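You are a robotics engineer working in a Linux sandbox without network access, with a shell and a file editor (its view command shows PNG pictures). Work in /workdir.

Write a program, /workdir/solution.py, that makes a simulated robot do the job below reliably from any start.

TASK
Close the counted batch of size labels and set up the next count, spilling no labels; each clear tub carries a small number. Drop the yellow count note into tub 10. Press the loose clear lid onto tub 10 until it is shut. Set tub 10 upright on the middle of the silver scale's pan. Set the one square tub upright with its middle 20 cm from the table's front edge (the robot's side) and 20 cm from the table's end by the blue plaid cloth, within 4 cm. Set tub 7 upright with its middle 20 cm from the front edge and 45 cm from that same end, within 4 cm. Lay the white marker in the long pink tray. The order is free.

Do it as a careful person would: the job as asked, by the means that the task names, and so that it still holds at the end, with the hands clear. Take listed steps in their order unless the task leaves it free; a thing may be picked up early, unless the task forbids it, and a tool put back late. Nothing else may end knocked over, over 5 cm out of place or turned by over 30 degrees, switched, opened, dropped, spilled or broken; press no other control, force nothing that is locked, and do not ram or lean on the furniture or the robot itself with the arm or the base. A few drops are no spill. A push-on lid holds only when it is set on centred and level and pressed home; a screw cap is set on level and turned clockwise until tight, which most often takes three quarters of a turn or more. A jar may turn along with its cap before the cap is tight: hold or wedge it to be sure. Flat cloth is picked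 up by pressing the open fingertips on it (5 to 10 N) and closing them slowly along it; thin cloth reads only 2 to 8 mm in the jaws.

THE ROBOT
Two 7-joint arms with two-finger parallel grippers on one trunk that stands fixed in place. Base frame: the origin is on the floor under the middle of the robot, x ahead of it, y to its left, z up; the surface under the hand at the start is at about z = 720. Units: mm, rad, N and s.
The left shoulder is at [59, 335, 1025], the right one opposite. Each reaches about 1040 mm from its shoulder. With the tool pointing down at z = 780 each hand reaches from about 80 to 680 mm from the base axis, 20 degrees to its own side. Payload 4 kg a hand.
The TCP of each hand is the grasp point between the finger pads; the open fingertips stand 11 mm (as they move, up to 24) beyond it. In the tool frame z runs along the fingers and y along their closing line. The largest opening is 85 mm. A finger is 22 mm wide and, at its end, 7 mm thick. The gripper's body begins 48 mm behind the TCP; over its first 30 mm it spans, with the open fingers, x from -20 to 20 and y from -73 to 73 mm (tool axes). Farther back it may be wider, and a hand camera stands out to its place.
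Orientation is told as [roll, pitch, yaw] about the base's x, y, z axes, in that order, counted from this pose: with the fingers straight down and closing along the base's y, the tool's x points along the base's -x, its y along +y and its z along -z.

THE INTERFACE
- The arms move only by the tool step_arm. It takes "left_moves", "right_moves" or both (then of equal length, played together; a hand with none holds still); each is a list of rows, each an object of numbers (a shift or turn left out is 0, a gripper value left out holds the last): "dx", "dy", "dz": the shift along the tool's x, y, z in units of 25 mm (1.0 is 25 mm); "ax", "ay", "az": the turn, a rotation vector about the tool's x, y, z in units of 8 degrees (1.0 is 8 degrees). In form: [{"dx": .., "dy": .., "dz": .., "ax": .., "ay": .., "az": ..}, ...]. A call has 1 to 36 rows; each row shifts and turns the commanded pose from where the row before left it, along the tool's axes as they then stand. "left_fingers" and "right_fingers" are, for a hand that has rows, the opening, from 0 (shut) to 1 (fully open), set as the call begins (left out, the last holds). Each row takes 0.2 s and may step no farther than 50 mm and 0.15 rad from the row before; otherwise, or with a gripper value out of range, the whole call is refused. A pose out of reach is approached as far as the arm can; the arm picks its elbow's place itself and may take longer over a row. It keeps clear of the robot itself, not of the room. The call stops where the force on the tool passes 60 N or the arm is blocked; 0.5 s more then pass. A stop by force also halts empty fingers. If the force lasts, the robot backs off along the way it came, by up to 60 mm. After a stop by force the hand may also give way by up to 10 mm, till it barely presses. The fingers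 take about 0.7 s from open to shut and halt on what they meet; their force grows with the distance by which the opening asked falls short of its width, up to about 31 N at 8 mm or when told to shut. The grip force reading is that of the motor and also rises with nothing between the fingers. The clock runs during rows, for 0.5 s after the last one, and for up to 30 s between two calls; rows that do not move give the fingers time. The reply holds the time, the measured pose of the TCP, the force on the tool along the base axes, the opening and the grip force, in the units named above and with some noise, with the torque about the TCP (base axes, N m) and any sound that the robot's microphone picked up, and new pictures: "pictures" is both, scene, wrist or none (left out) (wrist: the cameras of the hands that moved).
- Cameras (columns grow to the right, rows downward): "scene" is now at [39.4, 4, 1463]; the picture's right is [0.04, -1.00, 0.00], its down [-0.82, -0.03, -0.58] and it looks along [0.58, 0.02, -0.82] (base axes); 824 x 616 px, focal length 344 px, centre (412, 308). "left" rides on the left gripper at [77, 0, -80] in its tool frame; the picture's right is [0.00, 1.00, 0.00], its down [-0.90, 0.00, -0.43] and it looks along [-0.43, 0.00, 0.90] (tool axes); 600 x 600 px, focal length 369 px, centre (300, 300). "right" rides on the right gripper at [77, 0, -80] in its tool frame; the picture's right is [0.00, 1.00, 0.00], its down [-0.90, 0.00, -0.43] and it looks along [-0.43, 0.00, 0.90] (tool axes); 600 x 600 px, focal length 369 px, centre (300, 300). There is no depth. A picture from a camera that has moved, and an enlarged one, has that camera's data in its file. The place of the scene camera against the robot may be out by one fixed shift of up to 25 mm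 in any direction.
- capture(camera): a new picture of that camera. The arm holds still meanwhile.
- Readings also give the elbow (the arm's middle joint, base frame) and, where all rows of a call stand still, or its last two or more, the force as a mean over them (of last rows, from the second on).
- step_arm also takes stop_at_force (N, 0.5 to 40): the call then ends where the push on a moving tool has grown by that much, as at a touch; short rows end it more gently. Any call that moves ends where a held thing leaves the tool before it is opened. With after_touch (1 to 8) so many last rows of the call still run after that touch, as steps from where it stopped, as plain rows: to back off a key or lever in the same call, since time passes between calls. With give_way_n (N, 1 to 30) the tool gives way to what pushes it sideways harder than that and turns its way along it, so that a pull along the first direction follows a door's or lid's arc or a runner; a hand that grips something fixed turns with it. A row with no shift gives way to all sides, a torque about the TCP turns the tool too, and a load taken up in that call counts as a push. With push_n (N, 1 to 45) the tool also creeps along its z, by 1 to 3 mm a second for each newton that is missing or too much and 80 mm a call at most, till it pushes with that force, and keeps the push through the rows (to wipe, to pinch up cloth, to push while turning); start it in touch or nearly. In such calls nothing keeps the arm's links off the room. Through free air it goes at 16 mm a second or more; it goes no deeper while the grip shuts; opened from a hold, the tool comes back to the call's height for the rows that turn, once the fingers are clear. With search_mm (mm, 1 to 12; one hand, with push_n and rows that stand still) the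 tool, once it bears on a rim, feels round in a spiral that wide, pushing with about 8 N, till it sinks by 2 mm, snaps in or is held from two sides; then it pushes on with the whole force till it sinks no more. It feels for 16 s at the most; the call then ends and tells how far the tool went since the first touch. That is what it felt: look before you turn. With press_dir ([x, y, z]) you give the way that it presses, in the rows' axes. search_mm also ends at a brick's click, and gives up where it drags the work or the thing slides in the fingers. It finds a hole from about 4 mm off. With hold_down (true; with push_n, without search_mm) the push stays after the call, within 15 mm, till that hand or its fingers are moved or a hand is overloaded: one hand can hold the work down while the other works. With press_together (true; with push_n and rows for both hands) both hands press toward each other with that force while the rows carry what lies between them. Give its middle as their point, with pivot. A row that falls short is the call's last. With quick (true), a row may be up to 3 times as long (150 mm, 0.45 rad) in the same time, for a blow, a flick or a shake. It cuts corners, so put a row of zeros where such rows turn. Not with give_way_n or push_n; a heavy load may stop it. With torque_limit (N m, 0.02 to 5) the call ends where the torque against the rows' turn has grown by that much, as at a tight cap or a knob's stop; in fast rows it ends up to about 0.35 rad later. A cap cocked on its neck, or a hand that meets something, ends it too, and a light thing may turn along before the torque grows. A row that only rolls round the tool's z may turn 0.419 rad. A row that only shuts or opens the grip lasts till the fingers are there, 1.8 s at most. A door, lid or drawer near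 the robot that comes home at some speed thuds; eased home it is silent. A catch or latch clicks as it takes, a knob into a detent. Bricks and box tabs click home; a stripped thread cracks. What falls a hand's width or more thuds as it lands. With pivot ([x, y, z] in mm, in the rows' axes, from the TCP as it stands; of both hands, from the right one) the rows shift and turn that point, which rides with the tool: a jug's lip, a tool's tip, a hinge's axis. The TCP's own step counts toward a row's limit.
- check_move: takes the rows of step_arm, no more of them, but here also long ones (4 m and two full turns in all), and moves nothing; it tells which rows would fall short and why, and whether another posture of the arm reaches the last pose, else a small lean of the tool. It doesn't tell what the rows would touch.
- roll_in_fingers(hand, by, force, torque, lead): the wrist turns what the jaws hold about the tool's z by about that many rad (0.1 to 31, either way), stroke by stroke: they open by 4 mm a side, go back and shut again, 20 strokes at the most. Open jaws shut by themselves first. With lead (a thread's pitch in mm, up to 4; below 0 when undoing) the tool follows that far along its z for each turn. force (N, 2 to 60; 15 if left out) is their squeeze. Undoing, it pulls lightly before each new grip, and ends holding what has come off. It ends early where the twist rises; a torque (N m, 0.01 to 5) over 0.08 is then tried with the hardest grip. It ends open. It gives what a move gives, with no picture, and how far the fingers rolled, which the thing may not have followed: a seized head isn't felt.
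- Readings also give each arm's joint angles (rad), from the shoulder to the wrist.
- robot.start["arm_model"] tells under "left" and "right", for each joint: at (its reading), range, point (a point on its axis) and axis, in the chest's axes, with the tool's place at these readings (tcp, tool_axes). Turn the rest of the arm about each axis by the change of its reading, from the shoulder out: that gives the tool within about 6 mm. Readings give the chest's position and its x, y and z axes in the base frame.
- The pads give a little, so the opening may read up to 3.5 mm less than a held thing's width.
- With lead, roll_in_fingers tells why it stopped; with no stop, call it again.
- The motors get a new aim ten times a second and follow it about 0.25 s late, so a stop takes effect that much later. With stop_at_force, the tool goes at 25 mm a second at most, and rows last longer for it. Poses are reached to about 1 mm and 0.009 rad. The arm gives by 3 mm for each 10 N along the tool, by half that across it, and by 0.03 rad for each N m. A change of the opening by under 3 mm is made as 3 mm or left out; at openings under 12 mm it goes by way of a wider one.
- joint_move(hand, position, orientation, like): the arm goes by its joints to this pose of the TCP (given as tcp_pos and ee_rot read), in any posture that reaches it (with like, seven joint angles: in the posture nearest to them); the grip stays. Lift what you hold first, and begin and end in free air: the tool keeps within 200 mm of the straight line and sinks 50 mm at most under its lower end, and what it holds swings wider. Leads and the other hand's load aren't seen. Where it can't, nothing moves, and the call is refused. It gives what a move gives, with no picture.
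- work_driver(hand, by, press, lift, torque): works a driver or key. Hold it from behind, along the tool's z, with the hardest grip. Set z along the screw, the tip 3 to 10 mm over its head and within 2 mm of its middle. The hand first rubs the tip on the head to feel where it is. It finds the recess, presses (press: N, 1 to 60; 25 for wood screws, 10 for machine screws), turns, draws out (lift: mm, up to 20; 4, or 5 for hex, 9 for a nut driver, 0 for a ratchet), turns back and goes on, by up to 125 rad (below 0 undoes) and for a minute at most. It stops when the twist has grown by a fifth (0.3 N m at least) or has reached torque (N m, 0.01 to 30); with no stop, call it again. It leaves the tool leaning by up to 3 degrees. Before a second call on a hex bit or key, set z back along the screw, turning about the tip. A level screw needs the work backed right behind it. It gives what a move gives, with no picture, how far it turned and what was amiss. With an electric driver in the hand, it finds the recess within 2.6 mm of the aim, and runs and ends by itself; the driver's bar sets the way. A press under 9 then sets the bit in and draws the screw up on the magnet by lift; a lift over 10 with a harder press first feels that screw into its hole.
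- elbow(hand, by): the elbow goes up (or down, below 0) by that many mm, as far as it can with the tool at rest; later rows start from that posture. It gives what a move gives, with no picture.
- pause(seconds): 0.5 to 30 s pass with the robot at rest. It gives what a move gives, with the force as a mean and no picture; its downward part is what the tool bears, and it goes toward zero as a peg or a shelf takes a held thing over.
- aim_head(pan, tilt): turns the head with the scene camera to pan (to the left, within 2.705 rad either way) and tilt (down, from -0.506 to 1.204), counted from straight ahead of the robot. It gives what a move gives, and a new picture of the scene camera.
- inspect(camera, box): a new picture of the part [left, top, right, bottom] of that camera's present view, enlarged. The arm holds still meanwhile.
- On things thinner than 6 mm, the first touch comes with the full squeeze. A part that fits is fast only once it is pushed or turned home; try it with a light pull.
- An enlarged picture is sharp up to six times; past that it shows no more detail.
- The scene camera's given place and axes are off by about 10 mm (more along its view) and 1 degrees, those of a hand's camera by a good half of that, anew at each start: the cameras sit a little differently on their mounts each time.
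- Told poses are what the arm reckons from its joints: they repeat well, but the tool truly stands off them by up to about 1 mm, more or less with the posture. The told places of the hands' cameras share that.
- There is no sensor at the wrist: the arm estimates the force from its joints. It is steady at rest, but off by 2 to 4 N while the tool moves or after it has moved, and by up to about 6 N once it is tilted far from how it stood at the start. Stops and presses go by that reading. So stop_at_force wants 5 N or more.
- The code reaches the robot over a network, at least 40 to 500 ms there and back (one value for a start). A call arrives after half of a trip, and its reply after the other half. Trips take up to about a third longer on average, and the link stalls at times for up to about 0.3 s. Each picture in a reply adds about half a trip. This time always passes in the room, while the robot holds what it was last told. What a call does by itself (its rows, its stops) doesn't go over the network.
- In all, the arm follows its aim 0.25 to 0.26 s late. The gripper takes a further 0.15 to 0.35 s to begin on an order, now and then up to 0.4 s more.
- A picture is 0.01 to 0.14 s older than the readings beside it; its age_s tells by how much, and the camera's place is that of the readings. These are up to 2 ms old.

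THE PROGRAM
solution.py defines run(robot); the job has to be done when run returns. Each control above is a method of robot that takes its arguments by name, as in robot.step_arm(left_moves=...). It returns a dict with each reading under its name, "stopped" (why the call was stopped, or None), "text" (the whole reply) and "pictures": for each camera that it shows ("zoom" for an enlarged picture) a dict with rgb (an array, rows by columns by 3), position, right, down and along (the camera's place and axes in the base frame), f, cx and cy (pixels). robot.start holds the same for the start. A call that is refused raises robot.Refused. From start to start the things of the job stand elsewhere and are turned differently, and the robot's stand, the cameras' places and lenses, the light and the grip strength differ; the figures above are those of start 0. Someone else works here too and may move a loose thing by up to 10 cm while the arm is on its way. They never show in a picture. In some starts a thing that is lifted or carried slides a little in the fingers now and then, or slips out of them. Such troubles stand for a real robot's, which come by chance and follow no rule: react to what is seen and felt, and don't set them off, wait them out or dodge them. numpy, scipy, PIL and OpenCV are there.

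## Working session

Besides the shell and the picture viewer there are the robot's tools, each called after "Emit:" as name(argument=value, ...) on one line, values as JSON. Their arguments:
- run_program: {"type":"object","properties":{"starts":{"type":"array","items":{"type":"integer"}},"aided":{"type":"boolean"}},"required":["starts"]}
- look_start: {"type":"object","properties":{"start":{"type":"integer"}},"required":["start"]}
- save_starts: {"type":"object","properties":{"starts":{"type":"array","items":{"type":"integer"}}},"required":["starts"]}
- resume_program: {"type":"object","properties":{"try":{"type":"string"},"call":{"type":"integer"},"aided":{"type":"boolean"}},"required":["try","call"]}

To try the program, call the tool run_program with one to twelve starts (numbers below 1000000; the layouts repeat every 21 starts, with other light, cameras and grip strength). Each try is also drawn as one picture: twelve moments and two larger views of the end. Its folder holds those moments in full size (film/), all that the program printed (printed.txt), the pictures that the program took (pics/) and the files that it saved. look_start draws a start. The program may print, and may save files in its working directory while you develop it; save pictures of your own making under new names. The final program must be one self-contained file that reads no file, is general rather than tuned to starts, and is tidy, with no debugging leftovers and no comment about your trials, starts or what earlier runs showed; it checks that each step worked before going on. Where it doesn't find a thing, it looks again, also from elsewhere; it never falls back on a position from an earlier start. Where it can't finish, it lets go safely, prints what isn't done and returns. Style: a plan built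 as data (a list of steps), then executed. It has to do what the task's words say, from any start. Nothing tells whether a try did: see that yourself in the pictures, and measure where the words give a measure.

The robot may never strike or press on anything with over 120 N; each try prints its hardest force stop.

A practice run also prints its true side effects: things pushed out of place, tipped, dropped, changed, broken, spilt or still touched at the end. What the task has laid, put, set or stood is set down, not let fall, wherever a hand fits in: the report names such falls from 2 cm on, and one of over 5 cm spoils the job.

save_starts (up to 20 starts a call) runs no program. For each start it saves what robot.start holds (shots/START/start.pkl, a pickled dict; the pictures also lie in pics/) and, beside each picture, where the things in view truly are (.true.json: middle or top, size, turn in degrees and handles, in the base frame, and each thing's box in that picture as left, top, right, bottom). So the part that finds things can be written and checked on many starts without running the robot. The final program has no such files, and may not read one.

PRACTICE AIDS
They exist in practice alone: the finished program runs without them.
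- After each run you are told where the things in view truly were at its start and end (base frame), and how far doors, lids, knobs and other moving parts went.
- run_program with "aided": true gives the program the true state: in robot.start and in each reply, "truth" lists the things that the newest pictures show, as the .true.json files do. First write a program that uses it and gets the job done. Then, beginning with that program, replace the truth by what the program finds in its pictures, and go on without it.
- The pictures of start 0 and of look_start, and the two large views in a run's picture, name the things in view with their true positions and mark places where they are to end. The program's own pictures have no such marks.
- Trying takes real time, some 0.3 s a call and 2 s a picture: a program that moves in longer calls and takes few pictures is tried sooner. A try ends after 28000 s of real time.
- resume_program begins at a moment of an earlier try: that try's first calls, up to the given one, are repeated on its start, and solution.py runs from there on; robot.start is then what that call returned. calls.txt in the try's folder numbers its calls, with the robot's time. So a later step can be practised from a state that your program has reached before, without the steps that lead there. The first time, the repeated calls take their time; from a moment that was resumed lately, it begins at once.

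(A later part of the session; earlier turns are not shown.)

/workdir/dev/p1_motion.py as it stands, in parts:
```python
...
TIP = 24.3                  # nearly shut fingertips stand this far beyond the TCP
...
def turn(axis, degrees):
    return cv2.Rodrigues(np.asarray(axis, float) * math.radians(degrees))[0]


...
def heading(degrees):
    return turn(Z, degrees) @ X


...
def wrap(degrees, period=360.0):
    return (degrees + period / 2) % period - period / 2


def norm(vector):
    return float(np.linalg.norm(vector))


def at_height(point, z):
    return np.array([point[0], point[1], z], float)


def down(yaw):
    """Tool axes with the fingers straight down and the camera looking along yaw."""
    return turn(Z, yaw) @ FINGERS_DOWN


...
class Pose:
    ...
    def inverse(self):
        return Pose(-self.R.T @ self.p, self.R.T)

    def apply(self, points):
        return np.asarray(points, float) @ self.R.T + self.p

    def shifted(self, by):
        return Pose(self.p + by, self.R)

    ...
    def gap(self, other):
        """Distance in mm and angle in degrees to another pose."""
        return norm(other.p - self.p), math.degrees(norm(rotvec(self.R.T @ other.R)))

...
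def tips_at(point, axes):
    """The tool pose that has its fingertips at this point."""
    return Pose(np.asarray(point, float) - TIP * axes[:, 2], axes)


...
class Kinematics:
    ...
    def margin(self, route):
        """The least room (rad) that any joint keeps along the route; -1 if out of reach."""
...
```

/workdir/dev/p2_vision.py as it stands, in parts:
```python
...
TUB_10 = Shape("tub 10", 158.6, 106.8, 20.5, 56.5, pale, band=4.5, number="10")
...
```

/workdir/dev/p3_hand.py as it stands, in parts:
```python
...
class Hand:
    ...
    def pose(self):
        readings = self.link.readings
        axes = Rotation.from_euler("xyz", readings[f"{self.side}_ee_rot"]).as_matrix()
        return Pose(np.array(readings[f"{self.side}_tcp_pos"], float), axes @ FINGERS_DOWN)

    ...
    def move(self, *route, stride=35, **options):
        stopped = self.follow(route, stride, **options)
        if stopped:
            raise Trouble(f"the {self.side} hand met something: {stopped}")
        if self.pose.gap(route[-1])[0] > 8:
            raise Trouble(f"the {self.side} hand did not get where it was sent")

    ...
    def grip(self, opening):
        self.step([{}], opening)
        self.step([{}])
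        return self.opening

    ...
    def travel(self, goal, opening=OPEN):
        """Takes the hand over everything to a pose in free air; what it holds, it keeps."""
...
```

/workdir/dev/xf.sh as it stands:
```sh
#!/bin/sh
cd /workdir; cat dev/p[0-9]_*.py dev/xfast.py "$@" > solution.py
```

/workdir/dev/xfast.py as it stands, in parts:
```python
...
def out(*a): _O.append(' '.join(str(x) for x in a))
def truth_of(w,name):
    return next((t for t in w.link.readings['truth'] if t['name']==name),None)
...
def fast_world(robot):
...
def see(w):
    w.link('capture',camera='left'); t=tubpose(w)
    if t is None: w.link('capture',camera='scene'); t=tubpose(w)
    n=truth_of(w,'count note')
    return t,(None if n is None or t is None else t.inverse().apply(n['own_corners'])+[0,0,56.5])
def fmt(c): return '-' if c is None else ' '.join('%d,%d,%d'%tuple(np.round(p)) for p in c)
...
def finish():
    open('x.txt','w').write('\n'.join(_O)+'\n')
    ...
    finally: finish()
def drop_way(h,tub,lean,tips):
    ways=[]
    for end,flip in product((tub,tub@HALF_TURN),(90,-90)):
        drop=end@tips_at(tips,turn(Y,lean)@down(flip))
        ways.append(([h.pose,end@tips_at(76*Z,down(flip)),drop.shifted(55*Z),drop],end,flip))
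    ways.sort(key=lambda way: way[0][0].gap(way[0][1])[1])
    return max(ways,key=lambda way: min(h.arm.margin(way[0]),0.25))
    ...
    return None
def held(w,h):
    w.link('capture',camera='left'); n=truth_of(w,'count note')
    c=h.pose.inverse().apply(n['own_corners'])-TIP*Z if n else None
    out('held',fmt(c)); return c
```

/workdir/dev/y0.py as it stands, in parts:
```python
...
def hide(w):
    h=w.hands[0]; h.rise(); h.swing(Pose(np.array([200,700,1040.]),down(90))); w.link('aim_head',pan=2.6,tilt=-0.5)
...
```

View /workdir/my/a.png

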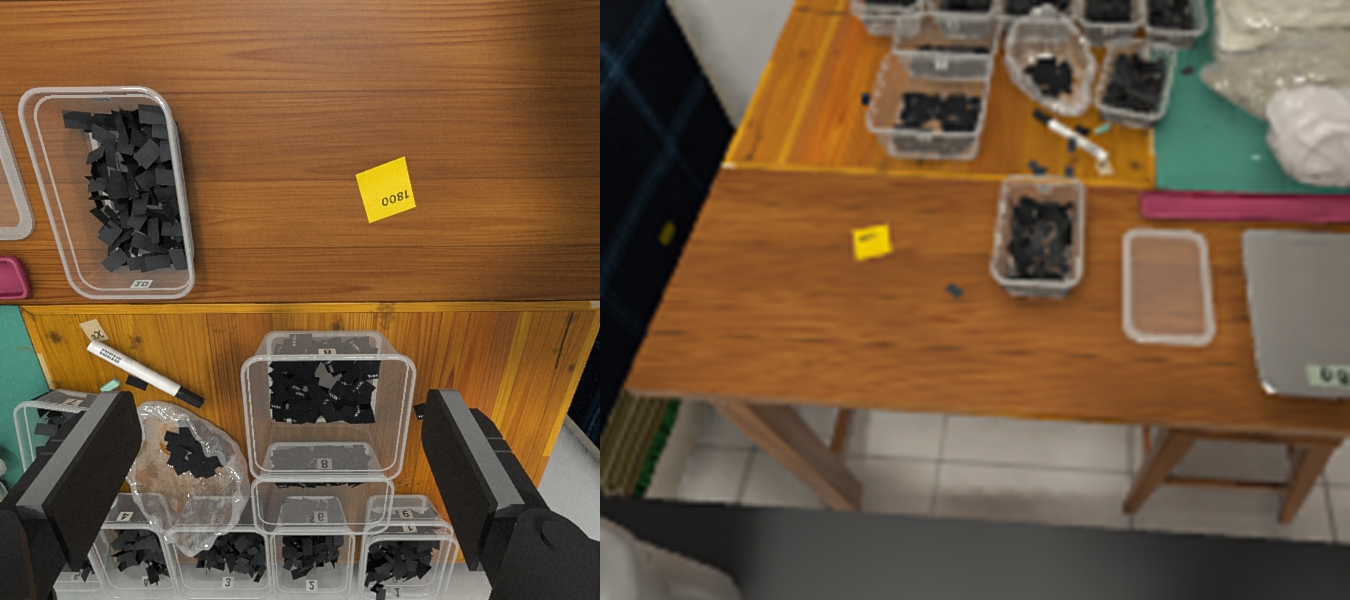

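```bash
cd /workdir && python3 - <<'E'
s=open('dev/xfast.py').read()
s=s[:s.index('def drop_way')]
s+='''
def held(w,h):
    w.link('capture',camera='left'); n=truth_of(w,'count note')
    c=h.pose.inverse().apply(n['own_corners'])-TIP*Z if n else None
    out('held',fmt(c)); return c
def wall_pose(tub,side,flip,z_low,gap,lean,hang=39.0):
    o=heading(90*side); half=(TUB_10.length,TUB_10.width)[side%2]/2-3
    axes=turn(np.cross(Z,o),lean)@down(90*side+flip)
    low=(half-4-(56.5-z_low)*0.2126-gap)*o+(z_low-56.5)*Z
    return tub@tips_at(low-hang*axes[:,2],axes)
def pick(h,tub,sides,make):
    ways=[([h.pose]+make(s,f),s,f) for s in sides for f in (90,-90)]
    ways.sort(key=lambda way: way[0][0].gap(way[0][1])[1])
    return max(ways,key=lambda way: min(h.arm.margin(way[0]),0.25))
def st(w,tag,tub,side):
    t,c=see(w)
    if t is None: out(' ',tag,'GONE'); return None
    k=wrap(t.yaw-tub.yaw); R=turn(Z,-90*side+(180 if abs(k)>90 else 0))
    out(' ',tag,'t%.0f'%w.link.readings['time_s'],(tub.inverse()@t).p[:2]@turn(Z,90*side)[:2,:2],round(wrap(k,180)),fmt(None if c is None else c@R.T)); return t
def wake(w,h,tub,side,n=4):
    """fingers inside; nudge the tub to and fro, and see whether it goes on by itself"""
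    R=down(h.pose.facing); R=down(tub.yaw+wrap(h.pose.facing-tub.yaw,90))
    t=see(w)[0]
    h.move(tips_at(at_height(t.p,800),R),stride=15); h.grip(0); h.move(tips_at(at_height(t.p,765),R),stride=10)
    across=(side+1)%2; e=t.R[:,across]; reach=(75,49)[across]-2.5-(11 if abs(R[:,0]@e)>.7 else 10)
    for k in range(n):
        s=(-1)**k; t=see(w)[0]
        h.move(tips_at(at_height(t.p+s*e*(reach+12),765),R),stride=10)
        t1=st(w,'nudged',tub,side)
        if t1 is None: return
        h.move(tips_at(at_height(t1.p,765),R),stride=15); w.link('pause',seconds=3)
        t2=see(w)[0]
        if t2 is None or norm(t2.p-t1.p)>1.5: st(w,'SELF',tub,side)
'''
open('dev/xfast.py','w').write(s)
E
cat > dev/y1.py <<'E'
def trial(w,h,tub):
    held(w,h)
    sides=(0,2) if round(tub.p[0])%2 else (1,3)
    way,side,flip=pick(h,tub,sides,lambda s,f:[wall_pose(tub,s,f,z,g,12) for z,g in ((85,20),(34,10),(34,-1),(25,-1))])
    out('side',side)
    h.move(way[1],stride=25); h.move(*way[2:4],stride=10,stop_at_force=8); h.move(way[4],stride=5,stop_at_force=8)
    st(w,'low',tub,side); h.taken_at=None; h.grip(14); st(w,'open',tub,side)
    for s in (2,6): w.link('pause',seconds=s); st(w,'wait',tub,side)
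    h.move(h.pose.shifted(25*Z),stride=10)
    wake(w,h,tub,side)
E
dev/xf.sh dev/y1.py
```

```text
(no output)
```

Emit:
run_program(starts=[3,5,9,16], aided=true)

```text
start 3: the program ran to its end; ended at 119 s after 70 calls; force stops 0; side effects: none; picture: runs/068_start3/film.png
truly, at the start (base frame, mm): count note middle [490.0, 310.0, 721.0], its own corners [[461.0, 323.0, 722.0], [476.0, 282.0, 722.0], [519.0, 297.0, 720.0], [504.0, 338.0, 720.0]], 100% lying open; number 10 tub middle [378.0, 97.0, 749.0], turned -96.0 degrees; kitchen scale pan top [438.0, -250.0, 738.0], turned -90.0 degrees; marker pen middle [684.0, 58.0, 727.0], turned -37.0 degrees; pen tray top [575.0, -185.0, 724.0], turned -90.0 degrees; number 7 tub middle [778.0, -34.0, 742.0], turned -101.0 degrees; square number 8 tub middle [700.0, 256.0, 756.0], turned -90.0 degrees; tub lid middle [450.0, -70.0, 723.0], turned -90.0 degrees; kitchen scale middle [420.0, -250.0, 729.0], turned -90.0 degrees; long pink tray middle [575.0, -185.0, 725.0], turned -90.0 degrees; kitchen scale tare button middle [334.0, -305.0, 739.0], slid to -0.0 (shut 0.0, open 2.0); xxxl size label middle [648.0, 293.0, 727.0], its own corners [[653.0, 306.0, 725.0], [639.0, 304.0, 725.0], [642.0, 280.0, 727.0], [656.0, 282.0, 728.0]], 100% lying open; xxxl size label middle [655.0, 286.0, 730.0], its own corners [[659.0, 272.0, 731.0], [668.0, 282.0, 733.0], [652.0, 299.0, 728.0], [642.0, 289.0, 728.0]], 100% lying open; xxxl size label middle [650.0, 264.0, 729.0], its own corners [[659.0, 274.0, 730.0], [645.0, 277.0, 729.0], [641.0, 253.0, 728.0], [654.0, 251.0, 730.0]], 100% lying open; xxxl size label middle [664.0, 306.0, 728.0], its own corners [[653.0, 315.0, 727.0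], [651.0, 301.0, 728.0], [674.0, 297.0, 729.0], [677.0, 310.0, 728.0]], 100% lying open; xxxl size label middle [657.0, 258.0, 731.0], its own corners [[649.0, 247.0, 732.0], [643.0, 259.0, 732.0], [665.0, 269.0, 730.0], [671.0, 256.0, 730.0]], 100% lying open
truly, at the end (base frame, mm): count note middle [339.0, 186.0, 746.0], its own corners [[336.0, 163.0, 768.0], [342.0, 163.0, 725.0], [345.0, 208.0, 724.0], [338.0, 209.0, 768.0]], 28% lying open; number 10 tub middle [380.0, 184.0, 749.0], turned -2.0 degrees; filled mailing bag middle [670.0, -363.0, 765.0]
truly, parts that move: kitchen scale tare button slides from 0 (shut) to 2 (open) mm: -0 at the start, -0 to -0 on the way, -0 at the end

start 5: the program ran to its end; ended at 119 s after 69 calls; force stops 0; side effects: none; picture: runs/068_start5/film.png
truly, at the start (base frame, mm): count note middle [540.0, 210.0, 721.0], its own corners [[511.0, 223.0, 722.0], [526.0, 182.0, 722.0], [569.0, 197.0, 720.0], [554.0, 238.0, 720.0]], 100% lying open; number 10 tub middle [495.0, -28.0, 749.0], turned -91.0 degrees; kitchen scale pan top [488.0, -350.0, 738.0], turned -90.0 degrees; marker pen middle [734.0, -42.0, 727.0], turned -37.0 degrees; pen tray top [625.0, -285.0, 724.0], turned -90.0 degrees; number 7 tub middle [828.0, -134.0, 742.0], turned -101.0 degrees; square number 8 tub middle [750.0, 156.0, 756.0], turned -90.0 degrees; kitchen scale middle [470.0, -350.0, 729.0], turned -90.0 degrees; tub lid middle [500.0, -170.0, 723.0], turned -90.0 degrees; kitchen scale tare button middle [384.0, -405.0, 739.0], slid to -0.0 (shut 0.0, open 2.0); long pink tray middle [625.0, -285.0, 725.0], turned -90.0 degrees; count slip middle [626.0, -103.0, 724.0], its own corners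 [[615.0, -95.0, 725.0], [620.0, -116.0, 725.0], [638.0, -112.0, 725.0], [633.0, -90.0, 725.0]], 100% lying open; xxxl size label middle [692.0, 132.0, 728.0], its own corners [[698.0, 144.0, 730.0], [686.0, 143.0, 725.0], [685.0, 120.0, 726.0], [698.0, 120.0, 733.0]], 100% lying open; xxxl size label middle [698.0, 124.0, 729.0], its own corners [[694.0, 137.0, 727.0], [707.0, 135.0, 731.0], [703.0, 111.0, 731.0], [690.0, 113.0, 728.0]], 100% lying open; xxxl size label middle [700.0, 164.0, 729.0], its own corners [[709.0, 174.0, 730.0], [695.0, 177.0, 729.0], [691.0, 153.0, 728.0], [704.0, 151.0, 730.0]], 100% lying open; xxxl size label middle [707.0, 158.0, 731.0], its own corners [[699.0, 147.0, 732.0], [693.0, 159.0, 732.0], [715.0, 169.0, 730.0], [721.0, 156.0, 730.0]], 100% lying open
truly, at the end (base frame, mm): count note middle [546.0, -24.0, 746.0], its own corners [[545.0, -1.0, 768.0], [539.0, -2.0, 724.0], [545.0, -47.0, 724.0], [551.0, -47.0, 768.0]], 24% lying open; number 10 tub middle [479.0, -31.0, 749.0], turned -85.0 degrees; kitchen scale tare button middle [384.0, -405.0, 739.0], slid to -0.0 (shut 0.0, open 2.0); kitchen scale middle [470.0, -350.0, 729.0], turned -90.0 degrees; filled mailing bag middle [720.0, -463.0, 765.0]
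truly, parts that move: kitchen scale tare button slides from 0 (shut) to 2 (open) mm: -0 at the start, -0 to -0 on the way, -0 at the end

start 9: the program ran to its end; ended at 126 s after 69 calls; force stops 0; side effects: none; picture: runs/068_start9/film.png
truly, at the start (base frame, mm): count note middle [540.0, 210.0, 721.0], its own corners [[511.0, 223.0, 722.0], [526.0, 182.0, 722.0], [569.0, 197.0, 720.0], [554.0, 238.0, 720.0]], 100% lying open; number 10 tub middle [507.0, -11.0, 749.0], turned 4.0 degrees; kitchen scale pan top [488.0, -350.0, 738.0], turned -90.0 degrees; marker pen middle [734.0, -42.0, 727.0], turned -37.0 degrees; pen tray top [625.0, -285.0, 724.0], turned -90.0 degrees; number 7 tub middle [828.0, -134.0, 742.0], turned -101.0 degrees; square number 8 tub middle [750.0, 156.0, 756.0], turned -90.0 degrees; tub lid middle [500.0, -170.0, 723.0], turned -90.0 degrees; xxxl size label middle [692.0, 132.0, 728.0], its own corners [[698.0, 144.0, 730.0], [686.0, 143.0, 725.0], [685.0, 120.0, 726.0], [698.0, 120.0, 733.0]], 100% lying open; xxxl size label middle [700.0, 164.0, 729.0], its own corners [[709.0, 174.0, 730.0], [695.0, 177.0, 729.0], [691.0, 153.0, 728.0], [704.0, 151.0, 730.0]], 100% lying open; kitchen scale middle [470.0, -350.0, 729.0], turned -90.0 degrees; xxxl size label middle [697.0, 193.0, 727.0], its own corners [[703.0, 206.0, 725.0], [689.0, 204.0, 725.0], [692.0, 180.0, 727.0], [706.0, 182.0, 728.0]], 100% lying open; xxxl size label middle [705.0, 186.0, 730.0], its own corners [[709.0, 172.0, 731.0], [718.0, 182.0, 733.0], [702.0, 199.0, 728.0], [692.0, 189.0, 728.0]], 100% lying open; xxxl size label middle [707.0, 158.0, 731.0], its own corners [[699.0, 147.0, 732.0], [693.0, 159.0, 732.0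], [715.0, 169.0, 730.0], [721.0, 156.0, 730.0]], 100% lying open; xxxl size label middle [698.0, 124.0, 729.0], its own corners [[694.0, 137.0, 727.0], [707.0, 135.0, 731.0], [703.0, 111.0, 731.0], [690.0, 113.0, 728.0]], 100% lying open; xxxl size label middle [700.0, 182.0, 726.0], its own corners [[712.0, 174.0, 726.0], [699.0, 169.0, 728.0], [689.0, 190.0, 725.0], [702.0, 196.0, 726.0]], 100% lying open
truly, at the end (base frame, mm): count note middle [513.0, -37.0, 742.0], its own corners [[490.0, -51.0, 758.0], [490.0, -23.0, 724.0], [536.0, -23.0, 724.0], [536.0, -51.0, 758.0]], 74% lying open; number 10 tub middle [506.0, 19.0, 749.0], turned 0.0 degrees; kitchen scale pan top [488.0, -350.0, 738.0], turned -90.0 degrees; kitchen scale tare button middle [384.0, -405.0, 739.0], slid to -0.0 (shut 0.0, open 2.0); kitchen scale middle [470.0, -350.0, 729.0], turned -90.0 degrees; filled mailing bag middle [720.0, -463.0, 765.0]
truly, parts that move: kitchen scale tare button slides from 0 (shut) to 2 (open) mm: -0 at the start, -0 to -0 on the way, -0 at the end

start 16: the program ran to its end; ended at 119 s after 69 calls; force stops 0; side effects: none; picture: runs/068_start16/film.png
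truly, at the start (base frame, mm): count note middle [540.0, 260.0, 721.0], its own corners [[511.0, 273.0, 722.0], [526.0, 232.0, 722.0], [569.0, 247.0, 720.0], [554.0, 288.0, 720.0]], 100% lying open; number 10 tub middle [473.0, 37.0, 749.0], turned -66.0 degrees; kitchen scale pan top [488.0, -300.0, 738.0], turned -90.0 degrees; marker pen middle [734.0, 8.0, 727.0], turned -37.0 degrees; pen tray top [625.0, -235.0, 724.0], turned -90.0 degrees; number 7 tub middle [828.0, -84.0, 742.0], turned -101.0 degrees; square number 8 tub middle [750.0, 206.0, 756.0], turned -90.0 degrees; xxxl size label middle [697.0, 243.0, 727.0], its own corners [[703.0, 256.0, 725.0], [689.0, 254.0, 725.0], [692.0, 230.0, 727.0], [706.0, 232.0, 728.0]], 100% lying open; tub lid middle [500.0, -120.0, 723.0], turned -90.0 degrees; xxxl size label middle [700.0, 214.0, 729.0], its own corners [[709.0, 224.0, 730.0], [695.0, 227.0, 729.0], [691.0, 203.0, 728.0], [704.0, 201.0, 730.0]], 100% lying open; xxxl size label middle [692.0, 182.0, 728.0], its own corners [[698.0, 194.0, 730.0], [686.0, 193.0, 725.0], [685.0, 170.0, 726.0], [698.0, 170.0, 733.0]], 100% lying open; xxxl size label middle [705.0, 236.0, 730.0], its own corners [[709.0, 222.0, 731.0], [718.0, 232.0, 733.0], [702.0, 249.0, 728.0], [692.0, 239.0, 728.0]], 100% lying open; xxxl size label middle [707.0, 208.0, 731.0], its own corners [[699.0, 197.0, 732.0], [693.0, 209.0, 732.0], [715.0, 219.0, 730.0], [721.0, 206.0, 730.0]], 100% lying open; xxl size label middle [701.0, 198.0, 727.0], its own corners [[703.0, 184.0, 726.0], [690.0, 190.0, 725.0], [699.0, 212.0, 728.0], [712.0, 206.0, 728.0]], 100% lying open; xxxl size label middle [711.0, 207.0, 732.0], its own corners [[698.0, 204.0, 733.0], [707.0, 194.0, 734.0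], [725.0, 210.0, 730.0], [715.0, 221.0, 731.0]], 100% lying open; xxxl size label middle [698.0, 174.0, 729.0], its own corners [[694.0, 187.0, 727.0], [707.0, 185.0, 731.0], [703.0, 161.0, 731.0], [690.0, 163.0, 728.0]], 100% lying open
truly, at the end (base frame, mm): count note middle [498.0, 55.0, 746.0], its own corners [[488.0, 76.0, 768.0], [482.0, 72.0, 724.0], [506.0, 33.0, 724.0], [512.0, 37.0, 768.0]], 27% lying open; number 10 tub middle [440.0, 19.0, 749.0], turned -61.0 degrees; kitchen scale tare button middle [384.0, -355.0, 739.0], slid to -0.0 (shut 0.0, open 2.0); kitchen scale middle [470.0, -300.0, 729.0], turned -90.0 degrees; filled mailing bag middle [720.0, -413.0, 765.0]
truly, parts that move: kitchen scale tare button slides from 0 (shut) to 2 (open) mm: -0 at the start, -0 to -0 on the way, -0 at the end
```

```bash
cd /workdir && for r in runs/068_*; do echo "== $r"; cat $r/x.txt; done
```

```text
== runs/068_start16
held -23,1,-8 -23,2,36 23,1,36 24,0,-8
side 2
  low t54 [0. 0.] 0 76,22,71 65,23,29 65,-23,28 76,-24,70
  open t56 [1.3 0.5] 0 69,25,48 63,26,4 64,-21,4 72,-21,48
  wait t59 [1.3 0.5] 0 69,25,48 63,26,4 64,-21,4 72,-21,48
  wait t66 [1.3 0.5] 0 69,25,48 63,26,4 64,-21,4 72,-21,48
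  nudged t78 [ -6.5 -14.6] 8 69,26,48 63,25,4 65,-21,4 71,-20,48
  nudged t85 [-15.2   0.2] 1 69,25,48 62,25,4 65,-20,4 71,-21,48
  nudged t92 [-30.6 -17. ] 12 69,25,48 62,26,4 64,-21,4 71,-20,48
  nudged t98 [-37.5  -3. ] 5 70,27,48 62,26,4 65,-20,4 72,-19,48
== runs/068_start3
held -21,1,-10 -21,2,34 25,1,33 25,1,-11
side 3
  low t54 [1.  0.1] 0 49,20,74 39,20,31 40,-26,30 50,-26,73
  open t56 [1.  0.1] 0 42,23,48 35,24,5 38,-22,4 46,-22,47
  wait t59 [1.  0.1] 0 42,23,48 35,24,5 38,-22,4 46,-22,47
  wait t66 [1.  0.1] 0 42,23,48 35,24,5 38,-22,4 46,-22,47
  nudged t75 [46.3 28. ] 23 42,24,48 35,24,5 37,-22,4 45,-22,48
  SELF t81 [81.7 45.8] 62 43,22,48 37,22,4 36,-24,4 43,-24,48
  nudged t84 [83.9  5.8] 85 42,23,48 37,23,4 37,-23,4 43,-23,48
  nudged t92 [87.6 46.4] 90 44,22,48 38,23,5 37,-23,4 44,-24,48
  nudged t100 [86.7  7.1] -86 -43,-23,48 -37,-22,5 -36,23,4 -43,24,48
== runs/068_start5
held -22,1,-11 -23,1,33 23,0,33 24,0,-11
side 2
  low t54 [0. 0.] 0 79,22,75 63,23,34 63,-23,33 78,-24,74
  open t56 [0. 0.] 0 70,24,48 63,24,4 64,-22,4 71,-22,48
  wait t59 [0. 0.] 0 70,24,48 63,24,4 64,-22,4 71,-22,48
  wait t66 [0. 0.] 0 70,24,48 63,24,4 64,-22,4 71,-22,48
  nudged t78 [ -5.7 -16.1] 8 69,24,48 63,23,4 65,-22,4 71,-23,48
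  nudged t85 [-9.  -1.2] 6 69,23,48 62,24,4 64,-23,4 71,-22,48
  nudged t92 [-12.7 -17.2] 9 70,24,48 63,24,4 65,-22,4 72,-22,48
  nudged t99 [-15.9  -3.3] 6 68,24,48 62,24,4 64,-22,4 70,-22,48
== runs/068_start9
held -22,1,-10 -23,1,34 24,0,33 24,0,-11
side 0
  low t55 [0. 0.] 0 77,-22,73 68,-22,30 67,24,30 77,24,73
  open t58 [-1.2 -2.9] -2 70,-16,40 45,-17,4 45,29,4 70,30,40
  wait t60 [-1.2 -2.9] -2 70,-16,40 45,-17,4 45,29,4 70,30,40
  wait t67 [-1.2 -2.9] -2 70,-16,40 45,-17,4 45,29,4 70,30,40
  nudged t80 [-6.1 13.5] -9 71,-17,40 45,-16,4 45,29,4 70,29,40
  nudged t87 [-12.1  -1.2] -3 69,-16,39 43,-16,4 44,30,4 70,30,39
  nudged t94 [-22.   15.6] -8 69,-17,38 42,-17,4 42,29,4 70,29,39
  nudged t102 [-30.    1.1] -4 70,-16,38 42,-16,4 42,30,4 70,30,38
```

```bash
cd /workdir && cat > dev/y2.py <<'E'
def run(robot):
    try:
        w=fast_world(robot); h=w.hands[0]; tub=w.where[TUB_10]
        h.travel(tips_at(at_height(tub.p,860),down(tub.yaw+wrap(180-tub.yaw,90))),0)
        wake(w,h,tub,0,6); wake(w,h,tub,1,4); hide(w)
    finally: finish()
E
dev/xf.sh dev/y2.py
```

```text
(no output)
```

Emit:
run_program(starts=[16], aided=true)

```text
start 16: the program ran to its end; ended at 113 s after 77 calls; force stops 0; side effects: none; picture: runs/069_start16/film.png
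truly, at the start (base frame, mm): count note middle [540.0, 260.0, 721.0], its own corners [[511.0, 273.0, 722.0], [526.0, 232.0, 722.0], [569.0, 247.0, 720.0], [554.0, 288.0, 720.0]], 100% lying open; number 10 tub middle [473.0, 37.0, 749.0], turned -66.0 degrees; kitchen scale pan top [488.0, -300.0, 738.0], turned -90.0 degrees; marker pen middle [734.0, 8.0, 727.0], turned -37.0 degrees; pen tray top [625.0, -235.0, 724.0], turned -90.0 degrees; number 7 tub middle [828.0, -84.0, 742.0], turned -101.0 degrees; square number 8 tub middle [750.0, 206.0, 756.0], turned -90.0 degrees; xxxl size label middle [697.0, 243.0, 727.0], its own corners [[703.0, 256.0, 725.0], [689.0, 254.0, 725.0], [692.0, 230.0, 727.0], [706.0, 232.0, 728.0]], 100% lying open; tub lid middle [500.0, -120.0, 723.0], turned -90.0 degrees; xxxl size label middle [700.0, 214.0, 729.0], its own corners [[709.0, 224.0, 730.0], [695.0, 227.0, 729.0], [691.0, 203.0, 728.0], [704.0, 201.0, 730.0]], 100% lying open; xxxl size label middle [692.0, 182.0, 728.0], its own corners [[698.0, 194.0, 730.0], [686.0, 193.0, 725.0], [685.0, 170.0, 726.0], [698.0, 170.0, 733.0]], 100% lying open; xxxl size label middle [705.0, 236.0, 730.0], its own corners [[709.0, 222.0, 731.0], [718.0, 232.0, 733.0], [702.0, 249.0, 728.0], [692.0, 239.0, 728.0]], 100% lying open; xxxl size label middle [707.0, 208.0, 731.0], its own corners [[699.0, 197.0, 732.0], [693.0, 209.0, 732.0], [715.0, 219.0, 730.0], [721.0, 206.0, 730.0]], 100% lying open; xxl size label middle [701.0, 198.0, 727.0], its own corners [[703.0, 184.0, 726.0], [690.0, 190.0, 725.0], [699.0, 212.0, 728.0], [712.0, 206.0, 728.0]], 100% lying open; xxxl size label middle [711.0, 207.0, 732.0], its own corners [[698.0, 204.0, 733.0], [707.0, 194.0, 734.0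], [725.0, 210.0, 730.0], [715.0, 221.0, 731.0]], 100% lying open; xxxl size label middle [698.0, 174.0, 729.0], its own corners [[694.0, 187.0, 727.0], [707.0, 185.0, 731.0], [703.0, 161.0, 731.0], [690.0, 163.0, 728.0]], 100% lying open
truly, at the end (base frame, mm): number 10 tub middle [472.0, 39.0, 749.0], turned -68.0 degrees; kitchen scale tare button middle [384.0, -355.0, 739.0], slid to -0.0 (shut 0.0, open 2.0); kitchen scale middle [470.0, -300.0, 729.0], turned -90.0 degrees; filled mailing bag middle [720.0, -413.0, 765.0]
truly, parts that move: kitchen scale tare button slides from 0 (shut) to 2 (open) mm: -0 at the start, -0 to -0 on the way, -0 at the end
```

```bash
cd /workdir; for r in runs/069_*; do echo "== $r"; cat $r/x.txt | cut -c1-60; done
```

```text
== runs/069_start16
  nudged t24 [ 0.2 15.2] 0 -131,-215,2 -128,-172,2 -173,-168
  nudged t31 [ 0.5 -1.3] 0 -131,-199,2 -128,-155,2 -174,-151
  nudged t38 [ 0.2 15.2] -1 -127,-218,2 -125,-174,2 -170,-17
  nudged t44 [ 0.5 -1.3] 0 -131,-199,2 -128,-155,2 -174,-151
  nudged t51 [-0.2 14.3] -1 -127,-217,2 -125,-173,2 -170,-17
  nudged t58 [-0.3 -3.1] -1 -127,-199,2 -125,-156,2 -170,-15
  nudged t70 [ -3. -14.] -1 -200,141,2 -156,139,2 -153,184,0
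  nudged t77 [-2.7  1.2] -1 -200,126,2 -156,124,2 -153,169,0
  nudged t85 [ -3. -14.] -1 -200,141,2 -156,139,2 -153,184,0
  nudged t93 [-2.2 -0.1] -2 -202,124,2 -159,122,2 -157,168,0
```

```bash
cd /workdir && python3 - <<'E'
s=open('dev/xfast.py').read()
s=s[:s.index('def wake')]
s+='''def wake(w,h,tub,side,n=4):
    """fingers inside; nudge the tub to and fro; drift along the note's normal and turn for each nudge"""
    t=see(w)[0]; R=down(t.yaw+wrap(h.pose.facing-t.yaw,90)); ev=[]
    h.move(tips_at(at_height(t.p,800),R),stride=15); h.grip(0); h.move(tips_at(at_height(t.p,765),R),stride=10)
    across=(side+1)%2; yaw=tub.yaw
    for k in range(n):
        t=see(w)[0]; yaw+=wrap(t.yaw-yaw,180); e=heading(yaw+90*across); o=heading(yaw+90*side)
        reach=(75,49)[across]-2.5-(11 if abs(R[:,0]@e)>.7 else 10)
        h.move(tips_at(at_height(t.p+(-1)**k*e*(reach+12),765),R),stride=10)
        t1=see(w)[0]
        if t1 is None: ev.append('GONE'); break
        h.move(tips_at(at_height(t1.p,765),R),stride=15); w.link('pause',seconds=2)
        t2=see(w)[0]; ev.append('%.0f/%.0f'%((t1.p-t.p)@o,abs((t1.p-t.p)@e)))
        if t2 is None: ev.append('GONE'); break
        if norm(t2.p-t1.p)>1.5: ev.append('SELF(%.0f,%.0f)'%((t2.p-t1.p)@o,(t2.p-t1.p)@e))
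    out('  drift',' '.join(ev)); st(w,'end',tub,side)
'''
open('dev/xfast.py','w').write(s)
E
cat > dev/y1.py <<'E'
def trial(w,h,tub):
    c=held(w,h); hang=c[:,2].max() if c is not None else 35
    way,side,flip=pick(h,tub,(0,2),lambda s,f:[wall_pose(tub,s,f,z,g,4,hang) for z,g in ((85,20),(32,10),(32,-3),(61-hang,-3))])
    h.move(way[1],stride=25); h.move(*way[2:4],stride=10,stop_at_force=8); h.move(way[4],stride=5,stop_at_force=8)
    st(w,'low%d'%side,tub,side); h.taken_at=None; h.grip(14)
    w.link('pause',seconds=3); st(w,'wait',tub,side)
    h.move(h.pose.shifted(25*Z),stride=10)
    wake(w,h,tub,side,8)
E
dev/xf.sh dev/y1.py
```

```text
(no output)
```

Emit:
run_program(starts=[0,3,6,9,12,18], aided=true)

```text
start 0: the program ran to its end; ended at 149 s after 91 calls; force stops 0; side effects: none; picture: runs/070_start0/film.png
truly, at the start (base frame, mm): count note middle [490.0, 260.0, 721.0], its own corners [[461.0, 273.0, 722.0], [476.0, 232.0, 722.0], [519.0, 247.0, 720.0], [504.0, 288.0, 720.0]], 100% lying open; number 10 tub middle [490.0, 40.0, 749.0], turned -90.0 degrees; kitchen scale pan top [438.0, -300.0, 738.0], turned -90.0 degrees; marker pen middle [684.0, 8.0, 727.0], turned -37.0 degrees; pen tray top [575.0, -299.0, 724.0], turned 92.0 degrees; number 7 tub middle [778.0, -84.0, 742.0], turned -101.0 degrees; square number 8 tub middle [700.0, 206.0, 756.0], turned -90.0 degrees; xxxl size label middle [642.0, 182.0, 728.0], its own corners [[648.0, 194.0, 730.0], [636.0, 193.0, 725.0], [635.0, 170.0, 726.0], [648.0, 170.0, 733.0]], 100% lying open; xxxl size label middle [648.0, 174.0, 729.0], its own corners [[644.0, 187.0, 727.0], [657.0, 185.0, 731.0], [653.0, 161.0, 731.0], [640.0, 163.0, 728.0]], 100%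 lying open; xxxl size label middle [649.0, 176.0, 728.0], its own corners [[659.0, 167.0, 730.0], [662.0, 181.0, 730.0], [640.0, 185.0, 725.0], [637.0, 172.0, 725.0]], 100% lying open; xxxl size label middle [650.0, 214.0, 729.0], its own corners [[659.0, 224.0, 730.0], [645.0, 227.0, 729.0], [641.0, 203.0, 728.0], [654.0, 201.0, 730.0]], 100% lying open; xxl size label middle [651.0, 198.0, 727.0], its own corners [[653.0, 184.0, 726.0], [640.0, 190.0, 725.0], [649.0, 212.0, 728.0], [662.0, 206.0, 728.0]], 100% lying open; xxxl size label middle [657.0, 208.0, 731.0], its own corners [[649.0, 197.0, 732.0], [643.0, 209.0, 732.0], [665.0, 219.0, 730.0], [671.0, 206.0, 730.0]], 100% lying open; xxxl size label middle [661.0, 207.0, 732.0], its own corners [[648.0, 205.0, 733.0], [657.0, 194.0, 734.0], [675.0, 210.0, 730.0], [665.0, 221.0, 731.0]], 100% lying open; xxxl size label middle [656.0, 165.0, 727.0], its own corners [[665.0, 175.0, 728.0], [652.0, 178.0, 726.0], [647.0, 155.0, 726.0], [660.0, 152.0, 727.0]], 100% lying open; xxxl size label middle [659.0, 199.0, 729.0], its own corners [[661.0, 185.0, 729.0], [649.0, 190.0, 729.0], [657.0, 213.0, 729.0], [670.0, 207.0, 729.0]], 100% lying open
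truly, at the end (base frame, mm): count note middle [619.0, 66.0, 746.0], its own corners [[618.0, 89.0, 768.0], [612.0, 88.0, 724.0], [617.0, 43.0, 724.0], [624.0, 43.0, 768.0]], 26% lying open; number 10 tub middle [553.0, 54.0, 749.0], turned -80.0 degrees; marker pen middle [684.0, 8.0, 727.0], turned -37.0 degrees; square number 8 tub middle [700.0, 206.0, 756.0], turned -90.0 degrees; kitchen scale tare button middle [334.0, -355.0, 739.0], slid to -0.0 (shut 0.0, open 2.0); count slip middle [580.0, -481.0, 724.0], its own corners [[592.0, -489.0, 725.0], [586.0, -468.0, 725.0], [569.0, -473.0, 725.0], [575.0, -494.0, 725.0]], 100% lying open; kitchen scale middle [420.0, -300.0, 729.0], turned -90.0 degrees; filled mailing bag middle [670.0, -413.0, 765.0]; long pink tray middle [575.0, -299.0, 725.0], turned 92.0 degrees
truly, parts that move: kitchen scale tare button slides from 0 (shut) to 2 (open) mm: -0 at the start, -0 to -0 on the way, -0 at the end

start 3: the program ran to its end; ended at 134 s after 91 calls; force stops 0; side effects: none; picture: runs/070_start3/film.png
truly, at the start (base frame, mm): count note middle [490.0, 310.0, 721.0], its own corners [[461.0, 323.0, 722.0], [476.0, 282.0, 722.0], [519.0, 297.0, 720.0], [504.0, 338.0, 720.0]], 100% lying open; number 10 tub middle [378.0, 97.0, 749.0], turned -96.0 degrees; kitchen scale pan top [438.0, -250.0, 738.0], turned -90.0 degrees; marker pen middle [684.0, 58.0, 727.0], turned -37.0 degrees; pen tray top [575.0, -185.0, 724.0], turned -90.0 degrees; number 7 tub middle [778.0, -34.0, 742.0], turned -101.0 degrees; square number 8 tub middle [700.0, 256.0, 756.0], turned -90.0 degrees; tub lid middle [450.0, -70.0, 723.0], turned -90.0 degrees; kitchen scale middle [420.0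, -250.0, 729.0], turned -90.0 degrees; long pink tray middle [575.0, -185.0, 725.0], turned -90.0 degrees; kitchen scale tare button middle [334.0, -305.0, 739.0], slid to -0.0 (shut 0.0, open 2.0); xxxl size label middle [648.0, 293.0, 727.0], its own corners [[653.0, 306.0, 725.0], [639.0, 304.0, 725.0], [642.0, 280.0, 727.0], [656.0, 282.0, 728.0]], 100% lying open; xxxl size label middle [655.0, 286.0, 730.0], its own corners [[659.0, 272.0, 731.0], [668.0, 282.0, 733.0], [652.0, 299.0, 728.0], [642.0, 289.0, 728.0]], 100% lying open; xxxl size label middle [650.0, 264.0, 729.0], its own corners [[659.0, 274.0, 730.0], [645.0, 277.0, 729.0], [641.0, 253.0, 728.0], [654.0, 251.0, 730.0]], 100% lying open; xxxl size label middle [664.0, 306.0, 728.0], its own corners [[653.0, 315.0, 727.0], [651.0, 301.0, 728.0], [674.0, 297.0, 729.0], [677.0, 310.0, 728.0]], 100% lying open; xxxl size label middle [657.0, 258.0, 731.0], its own corners [[649.0, 247.0, 732.0], [643.0, 259.0, 732.0], [665.0, 269.0, 730.0], [671.0, 256.0, 730.0]], 100% lying open
truly, at the end (base frame, mm): count note middle [446.0, 122.0, 746.0], its own corners [[456.0, 101.0, 768.0], [450.0, 100.0, 724.0], [437.0, 144.0, 724.0], [444.0, 146.0, 768.0]], 24% lying open; number 10 tub middle [382.0, 101.0, 749.0], turned -75.0 degrees; filled mailing bag middle [670.0, -363.0, 765.0]
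truly, parts that move: kitchen scale tare button slides from 0 (shut) to 2 (open) mm: -0 at the start, -0 to -0 on the way, -0 at the end

start 6: the program ran to its end; ended at 153 s after 91 calls; force stops 0; side effects: none; picture: runs/070_start6/film.png
truly, at the start (base frame, mm): count note middle [540.0, 260.0, 721.0], its own corners [[511.0, 273.0, 722.0], [526.0, 232.0, 722.0], [569.0, 247.0, 720.0], [554.0, 288.0, 720.0]], 100% lying open; number 10 tub middle [474.0, 54.0, 749.0], turned -67.0 degrees; kitchen scale pan top [488.0, -300.0, 738.0], turned -90.0 degrees; marker pen middle [734.0, 8.0, 727.0], turned -37.0 degrees; pen tray top [626.0, -235.0, 724.0], turned -90.0 degrees; number 7 tub middle [828.0, -84.0, 742.0], turned -101.0 degrees; square number 8 tub middle [749.0, 207.0, 756.0], turned -90.0 degrees; xxxl size label middle [692.0, 182.0, 728.0], its own corners [[698.0, 194.0, 730.0], [686.0, 194.0, 725.0], [685.0, 170.0, 726.0], [698.0, 170.0, 733.0]], 100% lying open; xxxl size label middle [700.0, 214.0, 729.0], its own corners [[709.0, 224.0, 730.0], [695.0, 227.0, 729.0], [691.0, 203.0, 728.0], [704.0, 201.0, 730.0]], 100% lying open; xxxl size label middle [698.0, 174.0, 729.0], its own corners [[694.0, 187.0, 727.0], [707.0, 185.0, 731.0], [703.0, 161.0, 731.0], [690.0, 163.0, 728.0]], 100% lying open; xxxl size label middle [699.0, 176.0, 728.0], its own corners [[709.0, 167.0, 730.0], [712.0, 181.0, 730.0], [690.0, 186.0, 725.0], [687.0, 172.0, 725.0]], 100% lying open; xxl size label middle [701.0, 198.0, 727.0], its own corners [[703.0, 184.0, 726.0], [690.0, 190.0, 725.0], [699.0, 212.0, 728.0], [712.0, 206.0, 728.0]], 100% lying open; xxxl size label middle [707.0, 208.0, 731.0], its own corners [[699.0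, 197.0, 732.0], [693.0, 210.0, 732.0], [715.0, 219.0, 730.0], [721.0, 206.0, 730.0]], 100% lying open; xxxl size label middle [697.0, 243.0, 727.0], its own corners [[703.0, 256.0, 725.0], [689.0, 254.0, 725.0], [692.0, 230.0, 727.0], [706.0, 232.0, 728.0]], 100% lying open; xxxl size label middle [705.0, 236.0, 730.0], its own corners [[709.0, 222.0, 731.0], [718.0, 232.0, 733.0], [702.0, 249.0, 728.0], [692.0, 239.0, 728.0]], 100% lying open; xxxl size label middle [711.0, 207.0, 732.0], its own corners [[698.0, 205.0, 733.0], [707.0, 194.0, 734.0], [725.0, 210.0, 730.0], [715.0, 221.0, 731.0]], 100% lying open
truly, at the end (base frame, mm): count note middle [408.0, -4.0, 737.0], its own corners [[407.0, 24.0, 752.0], [379.0, 1.0, 726.0], [409.0, -33.0, 724.0], [437.0, -10.0, 750.0]], 94% lying open; number 10 tub middle [443.0, 27.0, 749.0], turned -49.0 degrees; kitchen scale tare button middle [384.0, -355.0, 739.0], slid to -0.0 (shut 0.0, open 2.0); kitchen scale middle [470.0, -300.0, 729.0], turned -90.0 degrees; filled mailing bag middle [720.0, -413.0, 765.0]
truly, parts that move: kitchen scale tare button slides from 0 (shut) to 2 (open) mm: -0 at the start, -0 to -0 on the way, -0 at the end

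start 9: the program ran to its end; ended at 141 s after 91 calls; force stops 0; side effects: none; picture: runs/070_start9/film.png
truly, at the start (base frame, mm): count note middle [540.0, 210.0, 721.0], its own corners [[511.0, 223.0, 722.0], [526.0, 182.0, 722.0], [569.0, 197.0, 720.0], [554.0, 238.0, 720.0]], 100% lying open; number 10 tub middle [507.0, -11.0, 749.0], turned 4.0 degrees; kitchen scale pan top [488.0, -350.0, 738.0], turned -90.0 degrees; marker pen middle [734.0, -42.0, 727.0], turned -37.0 degrees; pen tray top [625.0, -285.0, 724.0], turned -90.0 degrees; number 7 tub middle [828.0, -134.0, 742.0], turned -101.0 degrees; square number 8 tub middle [750.0, 156.0, 756.0], turned -90.0 degrees; tub lid middle [500.0, -170.0, 723.0], turned -90.0 degrees; xxxl size label middle [692.0, 132.0, 728.0], its own corners [[698.0, 144.0, 730.0], [686.0, 143.0, 725.0], [685.0, 120.0, 726.0], [698.0, 120.0, 733.0]], 100% lying open; xxxl size label middle [700.0, 164.0, 729.0], its own corners [[709.0, 174.0, 730.0], [695.0, 177.0, 729.0], [691.0, 153.0, 728.0], [704.0, 151.0, 730.0]], 100% lying open; kitchen scale middle [470.0, -350.0, 729.0], turned -90.0 degrees; xxxl size label middle [697.0, 193.0, 727.0], its own corners [[703.0, 206.0, 725.0], [689.0, 204.0, 725.0], [692.0, 180.0, 727.0], [706.0, 182.0, 728.0]], 100% lying open; xxxl size label middle [705.0, 186.0, 730.0], its own corners [[709.0, 172.0, 731.0], [718.0, 182.0, 733.0], [702.0, 199.0, 728.0], [692.0, 189.0, 728.0]], 100% lying open; xxxl size label middle [707.0, 158.0, 731.0], its own corners [[699.0, 147.0, 732.0], [693.0, 159.0, 732.0], [715.0, 169.0, 730.0], [721.0, 156.0, 730.0]], 100% lying open; xxxl size label middle [698.0, 124.0, 729.0], its own corners [[694.0, 137.0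, 727.0], [707.0, 135.0, 731.0], [703.0, 111.0, 731.0], [690.0, 113.0, 728.0]], 100% lying open; xxxl size label middle [700.0, 182.0, 726.0], its own corners [[712.0, 174.0, 726.0], [699.0, 169.0, 728.0], [689.0, 190.0, 725.0], [702.0, 196.0, 726.0]], 100% lying open
truly, at the end (base frame, mm): count note middle [507.0, -125.0, 746.0], its own corners [[484.0, -129.0, 768.0], [485.0, -121.0, 724.0], [530.0, -123.0, 724.0], [530.0, -130.0, 768.0]], 29% lying open; number 10 tub middle [508.0, -59.0, 749.0], turned 0.0 degrees; kitchen scale pan top [488.0, -350.0, 738.0], turned -90.0 degrees; kitchen scale tare button middle [384.0, -405.0, 739.0], slid to -0.0 (shut 0.0, open 2.0); kitchen scale middle [470.0, -350.0, 729.0], turned -90.0 degrees; filled mailing bag middle [720.0, -463.0, 765.0]
truly, parts that move: kitchen scale tare button slides from 0 (shut) to 2 (open) mm: -0 at the start, -0 to -0 on the way, -0 at the end

start 12: the program ran to its end; ended at 141 s after 91 calls; force stops 0; side effects: tub stock is still touched; picture: runs/070_start12/film.png
truly, at the start (base frame, mm): count note middle [490.0, 260.0, 721.0], its own corners [[461.0, 273.0, 722.0], [476.0, 232.0, 722.0], [519.0, 247.0, 720.0], [504.0, 288.0, 720.0]], 100% lying open; number 10 tub middle [438.0, 46.0, 749.0], turned 71.0 degrees; kitchen scale pan top [438.0, -300.0, 738.0], turned -90.0 degrees; marker pen middle [684.0, 8.0, 727.0], turned -37.0 degrees; pen tray top [575.0, -235.0, 724.0], turned -90.0 degrees; number 7 tub middle [778.0, -84.0, 742.0], turned -101.0 degrees; square number 8 tub middle [700.0, 206.0, 756.0], turned -90.0 degrees; tub lid middle [450.0, -120.0, 723.0], turned -90.0 degrees; xxxl size label middle [642.0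, 182.0, 728.0], its own corners [[648.0, 194.0, 730.0], [636.0, 193.0, 725.0], [635.0, 170.0, 726.0], [648.0, 170.0, 733.0]], 100% lying open; xxxl size label middle [650.0, 214.0, 729.0], its own corners [[659.0, 224.0, 730.0], [645.0, 227.0, 729.0], [641.0, 203.0, 728.0], [654.0, 201.0, 730.0]], 100% lying open; xxxl size label middle [648.0, 174.0, 729.0], its own corners [[644.0, 187.0, 727.0], [657.0, 185.0, 731.0], [653.0, 161.0, 731.0], [640.0, 163.0, 728.0]], 100% lying open; xxxl size label middle [657.0, 208.0, 731.0], its own corners [[649.0, 197.0, 732.0], [643.0, 209.0, 732.0], [665.0, 219.0, 730.0], [671.0, 206.0, 730.0]], 100% lying open; xxxl size label middle [655.0, 236.0, 730.0], its own corners [[659.0, 222.0, 731.0], [668.0, 232.0, 733.0], [652.0, 249.0, 728.0], [642.0, 239.0, 728.0]], 100% lying open; xxxl size label middle [661.0, 207.0, 732.0], its own corners [[648.0, 205.0, 733.0], [657.0, 194.0, 734.0], [675.0, 210.0, 730.0], [665.0, 221.0, 731.0]], 100% lying open; xxl size label middle [651.0, 198.0, 727.0], its own corners [[653.0, 184.0, 726.0], [640.0, 190.0, 725.0], [649.0, 212.0, 728.0], [662.0, 206.0, 728.0]], 100% lying open; xxxl size label middle [649.0, 176.0, 728.0], its own corners [[659.0, 167.0, 730.0], [662.0, 181.0, 730.0], [640.0, 185.0, 725.0], [637.0, 172.0, 725.0]], 100% lying open
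truly, at the end (base frame, mm): count note middle [175.0, 60.0, 717.0], its own corners [[165.0, 83.0, 737.0], [183.0, 83.0, 697.0], [183.0, 37.0, 697.0], [165.0, 37.0, 737.0]], 54% lying open; number 10 tub middle [239.0, 54.0, 738.0], turned -90.0 degrees; kitchen scale tare button middle [334.0, -355.0, 739.0], slid to -0.0 (shut 0.0, open 2.0); kitchen scale middle [420.0, -300.0, 729.0], turned -90.0 degrees; filled mailing bag middle [670.0, -413.0, 765.0]
truly, parts that move: kitchen scale tare button slides from 0 (shut) to 2 (open) mm: -0 at the start, -0 to -0 on the way, -0 at the end

start 18: the program ran to its end; ended at 126 s after 91 calls; force stops 0; side effects: none; picture: runs/070_start18/film.png
truly, at the start (base frame, mm): count note middle [540.0, 310.0, 721.0], its own corners [[511.0, 323.0, 722.0], [526.0, 282.0, 722.0], [569.0, 297.0, 720.0], [554.0, 338.0, 720.0]], 100% lying open; number 10 tub middle [487.0, 102.0, 749.0], turned -87.0 degrees; kitchen scale pan top [488.0, -250.0, 738.0], turned -90.0 degrees; marker pen middle [734.0, 58.0, 727.0], turned -37.0 degrees; pen tray top [625.0, -185.0, 724.0], turned -90.0 degrees; number 7 tub middle [828.0, -34.0, 742.0], turned -101.0 degrees; square number 8 tub middle [750.0, 256.0, 756.0], turned -90.0 degrees; kitchen scale middle [470.0, -250.0, 729.0], turned -90.0 degrees; tub lid middle [500.0, -70.0, 723.0], turned -90.0 degrees; kitchen scale tare button middle [384.0, -305.0, 739.0], slid to -0.0 (shut 0.0, open 2.0); long pink tray middle [625.0, -185.0, 725.0], turned -90.0 degrees; xxxl size label middle [698.0, 293.0, 727.0], its own corners [[703.0, 306.0, 725.0], [689.0, 304.0, 725.0], [692.0, 280.0, 727.0], [706.0, 282.0, 728.0]], 100% lying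 open; xxxl size label middle [700.0, 264.0, 729.0], its own corners [[709.0, 274.0, 730.0], [695.0, 277.0, 729.0], [691.0, 253.0, 728.0], [704.0, 251.0, 730.0]], 100% lying open; xxxl size label middle [705.0, 286.0, 730.0], its own corners [[709.0, 272.0, 731.0], [718.0, 282.0, 733.0], [702.0, 299.0, 728.0], [692.0, 289.0, 728.0]], 100% lying open; xxxl size label middle [692.0, 232.0, 728.0], its own corners [[699.0, 244.0, 730.0], [686.0, 243.0, 725.0], [685.0, 220.0, 726.0], [698.0, 220.0, 733.0]], 100% lying open; xxxl size label middle [707.0, 258.0, 731.0], its own corners [[699.0, 247.0, 732.0], [693.0, 259.0, 732.0], [715.0, 269.0, 730.0], [721.0, 256.0, 730.0]], 100% lying open
truly, at the end (base frame, mm): count note middle [430.0, 117.0, 746.0], its own corners [[431.0, 140.0, 768.0], [438.0, 138.0, 724.0], [427.0, 94.0, 724.0], [421.0, 95.0, 768.0]], 27% lying open; number 10 tub middle [495.0, 99.0, 749.0], turned -103.0 degrees
truly, parts that move: kitchen scale tare button slides from 0 (shut) to 2 (open) mm: -0 at the start, -0 to -0 on the way, -0 at the end
```

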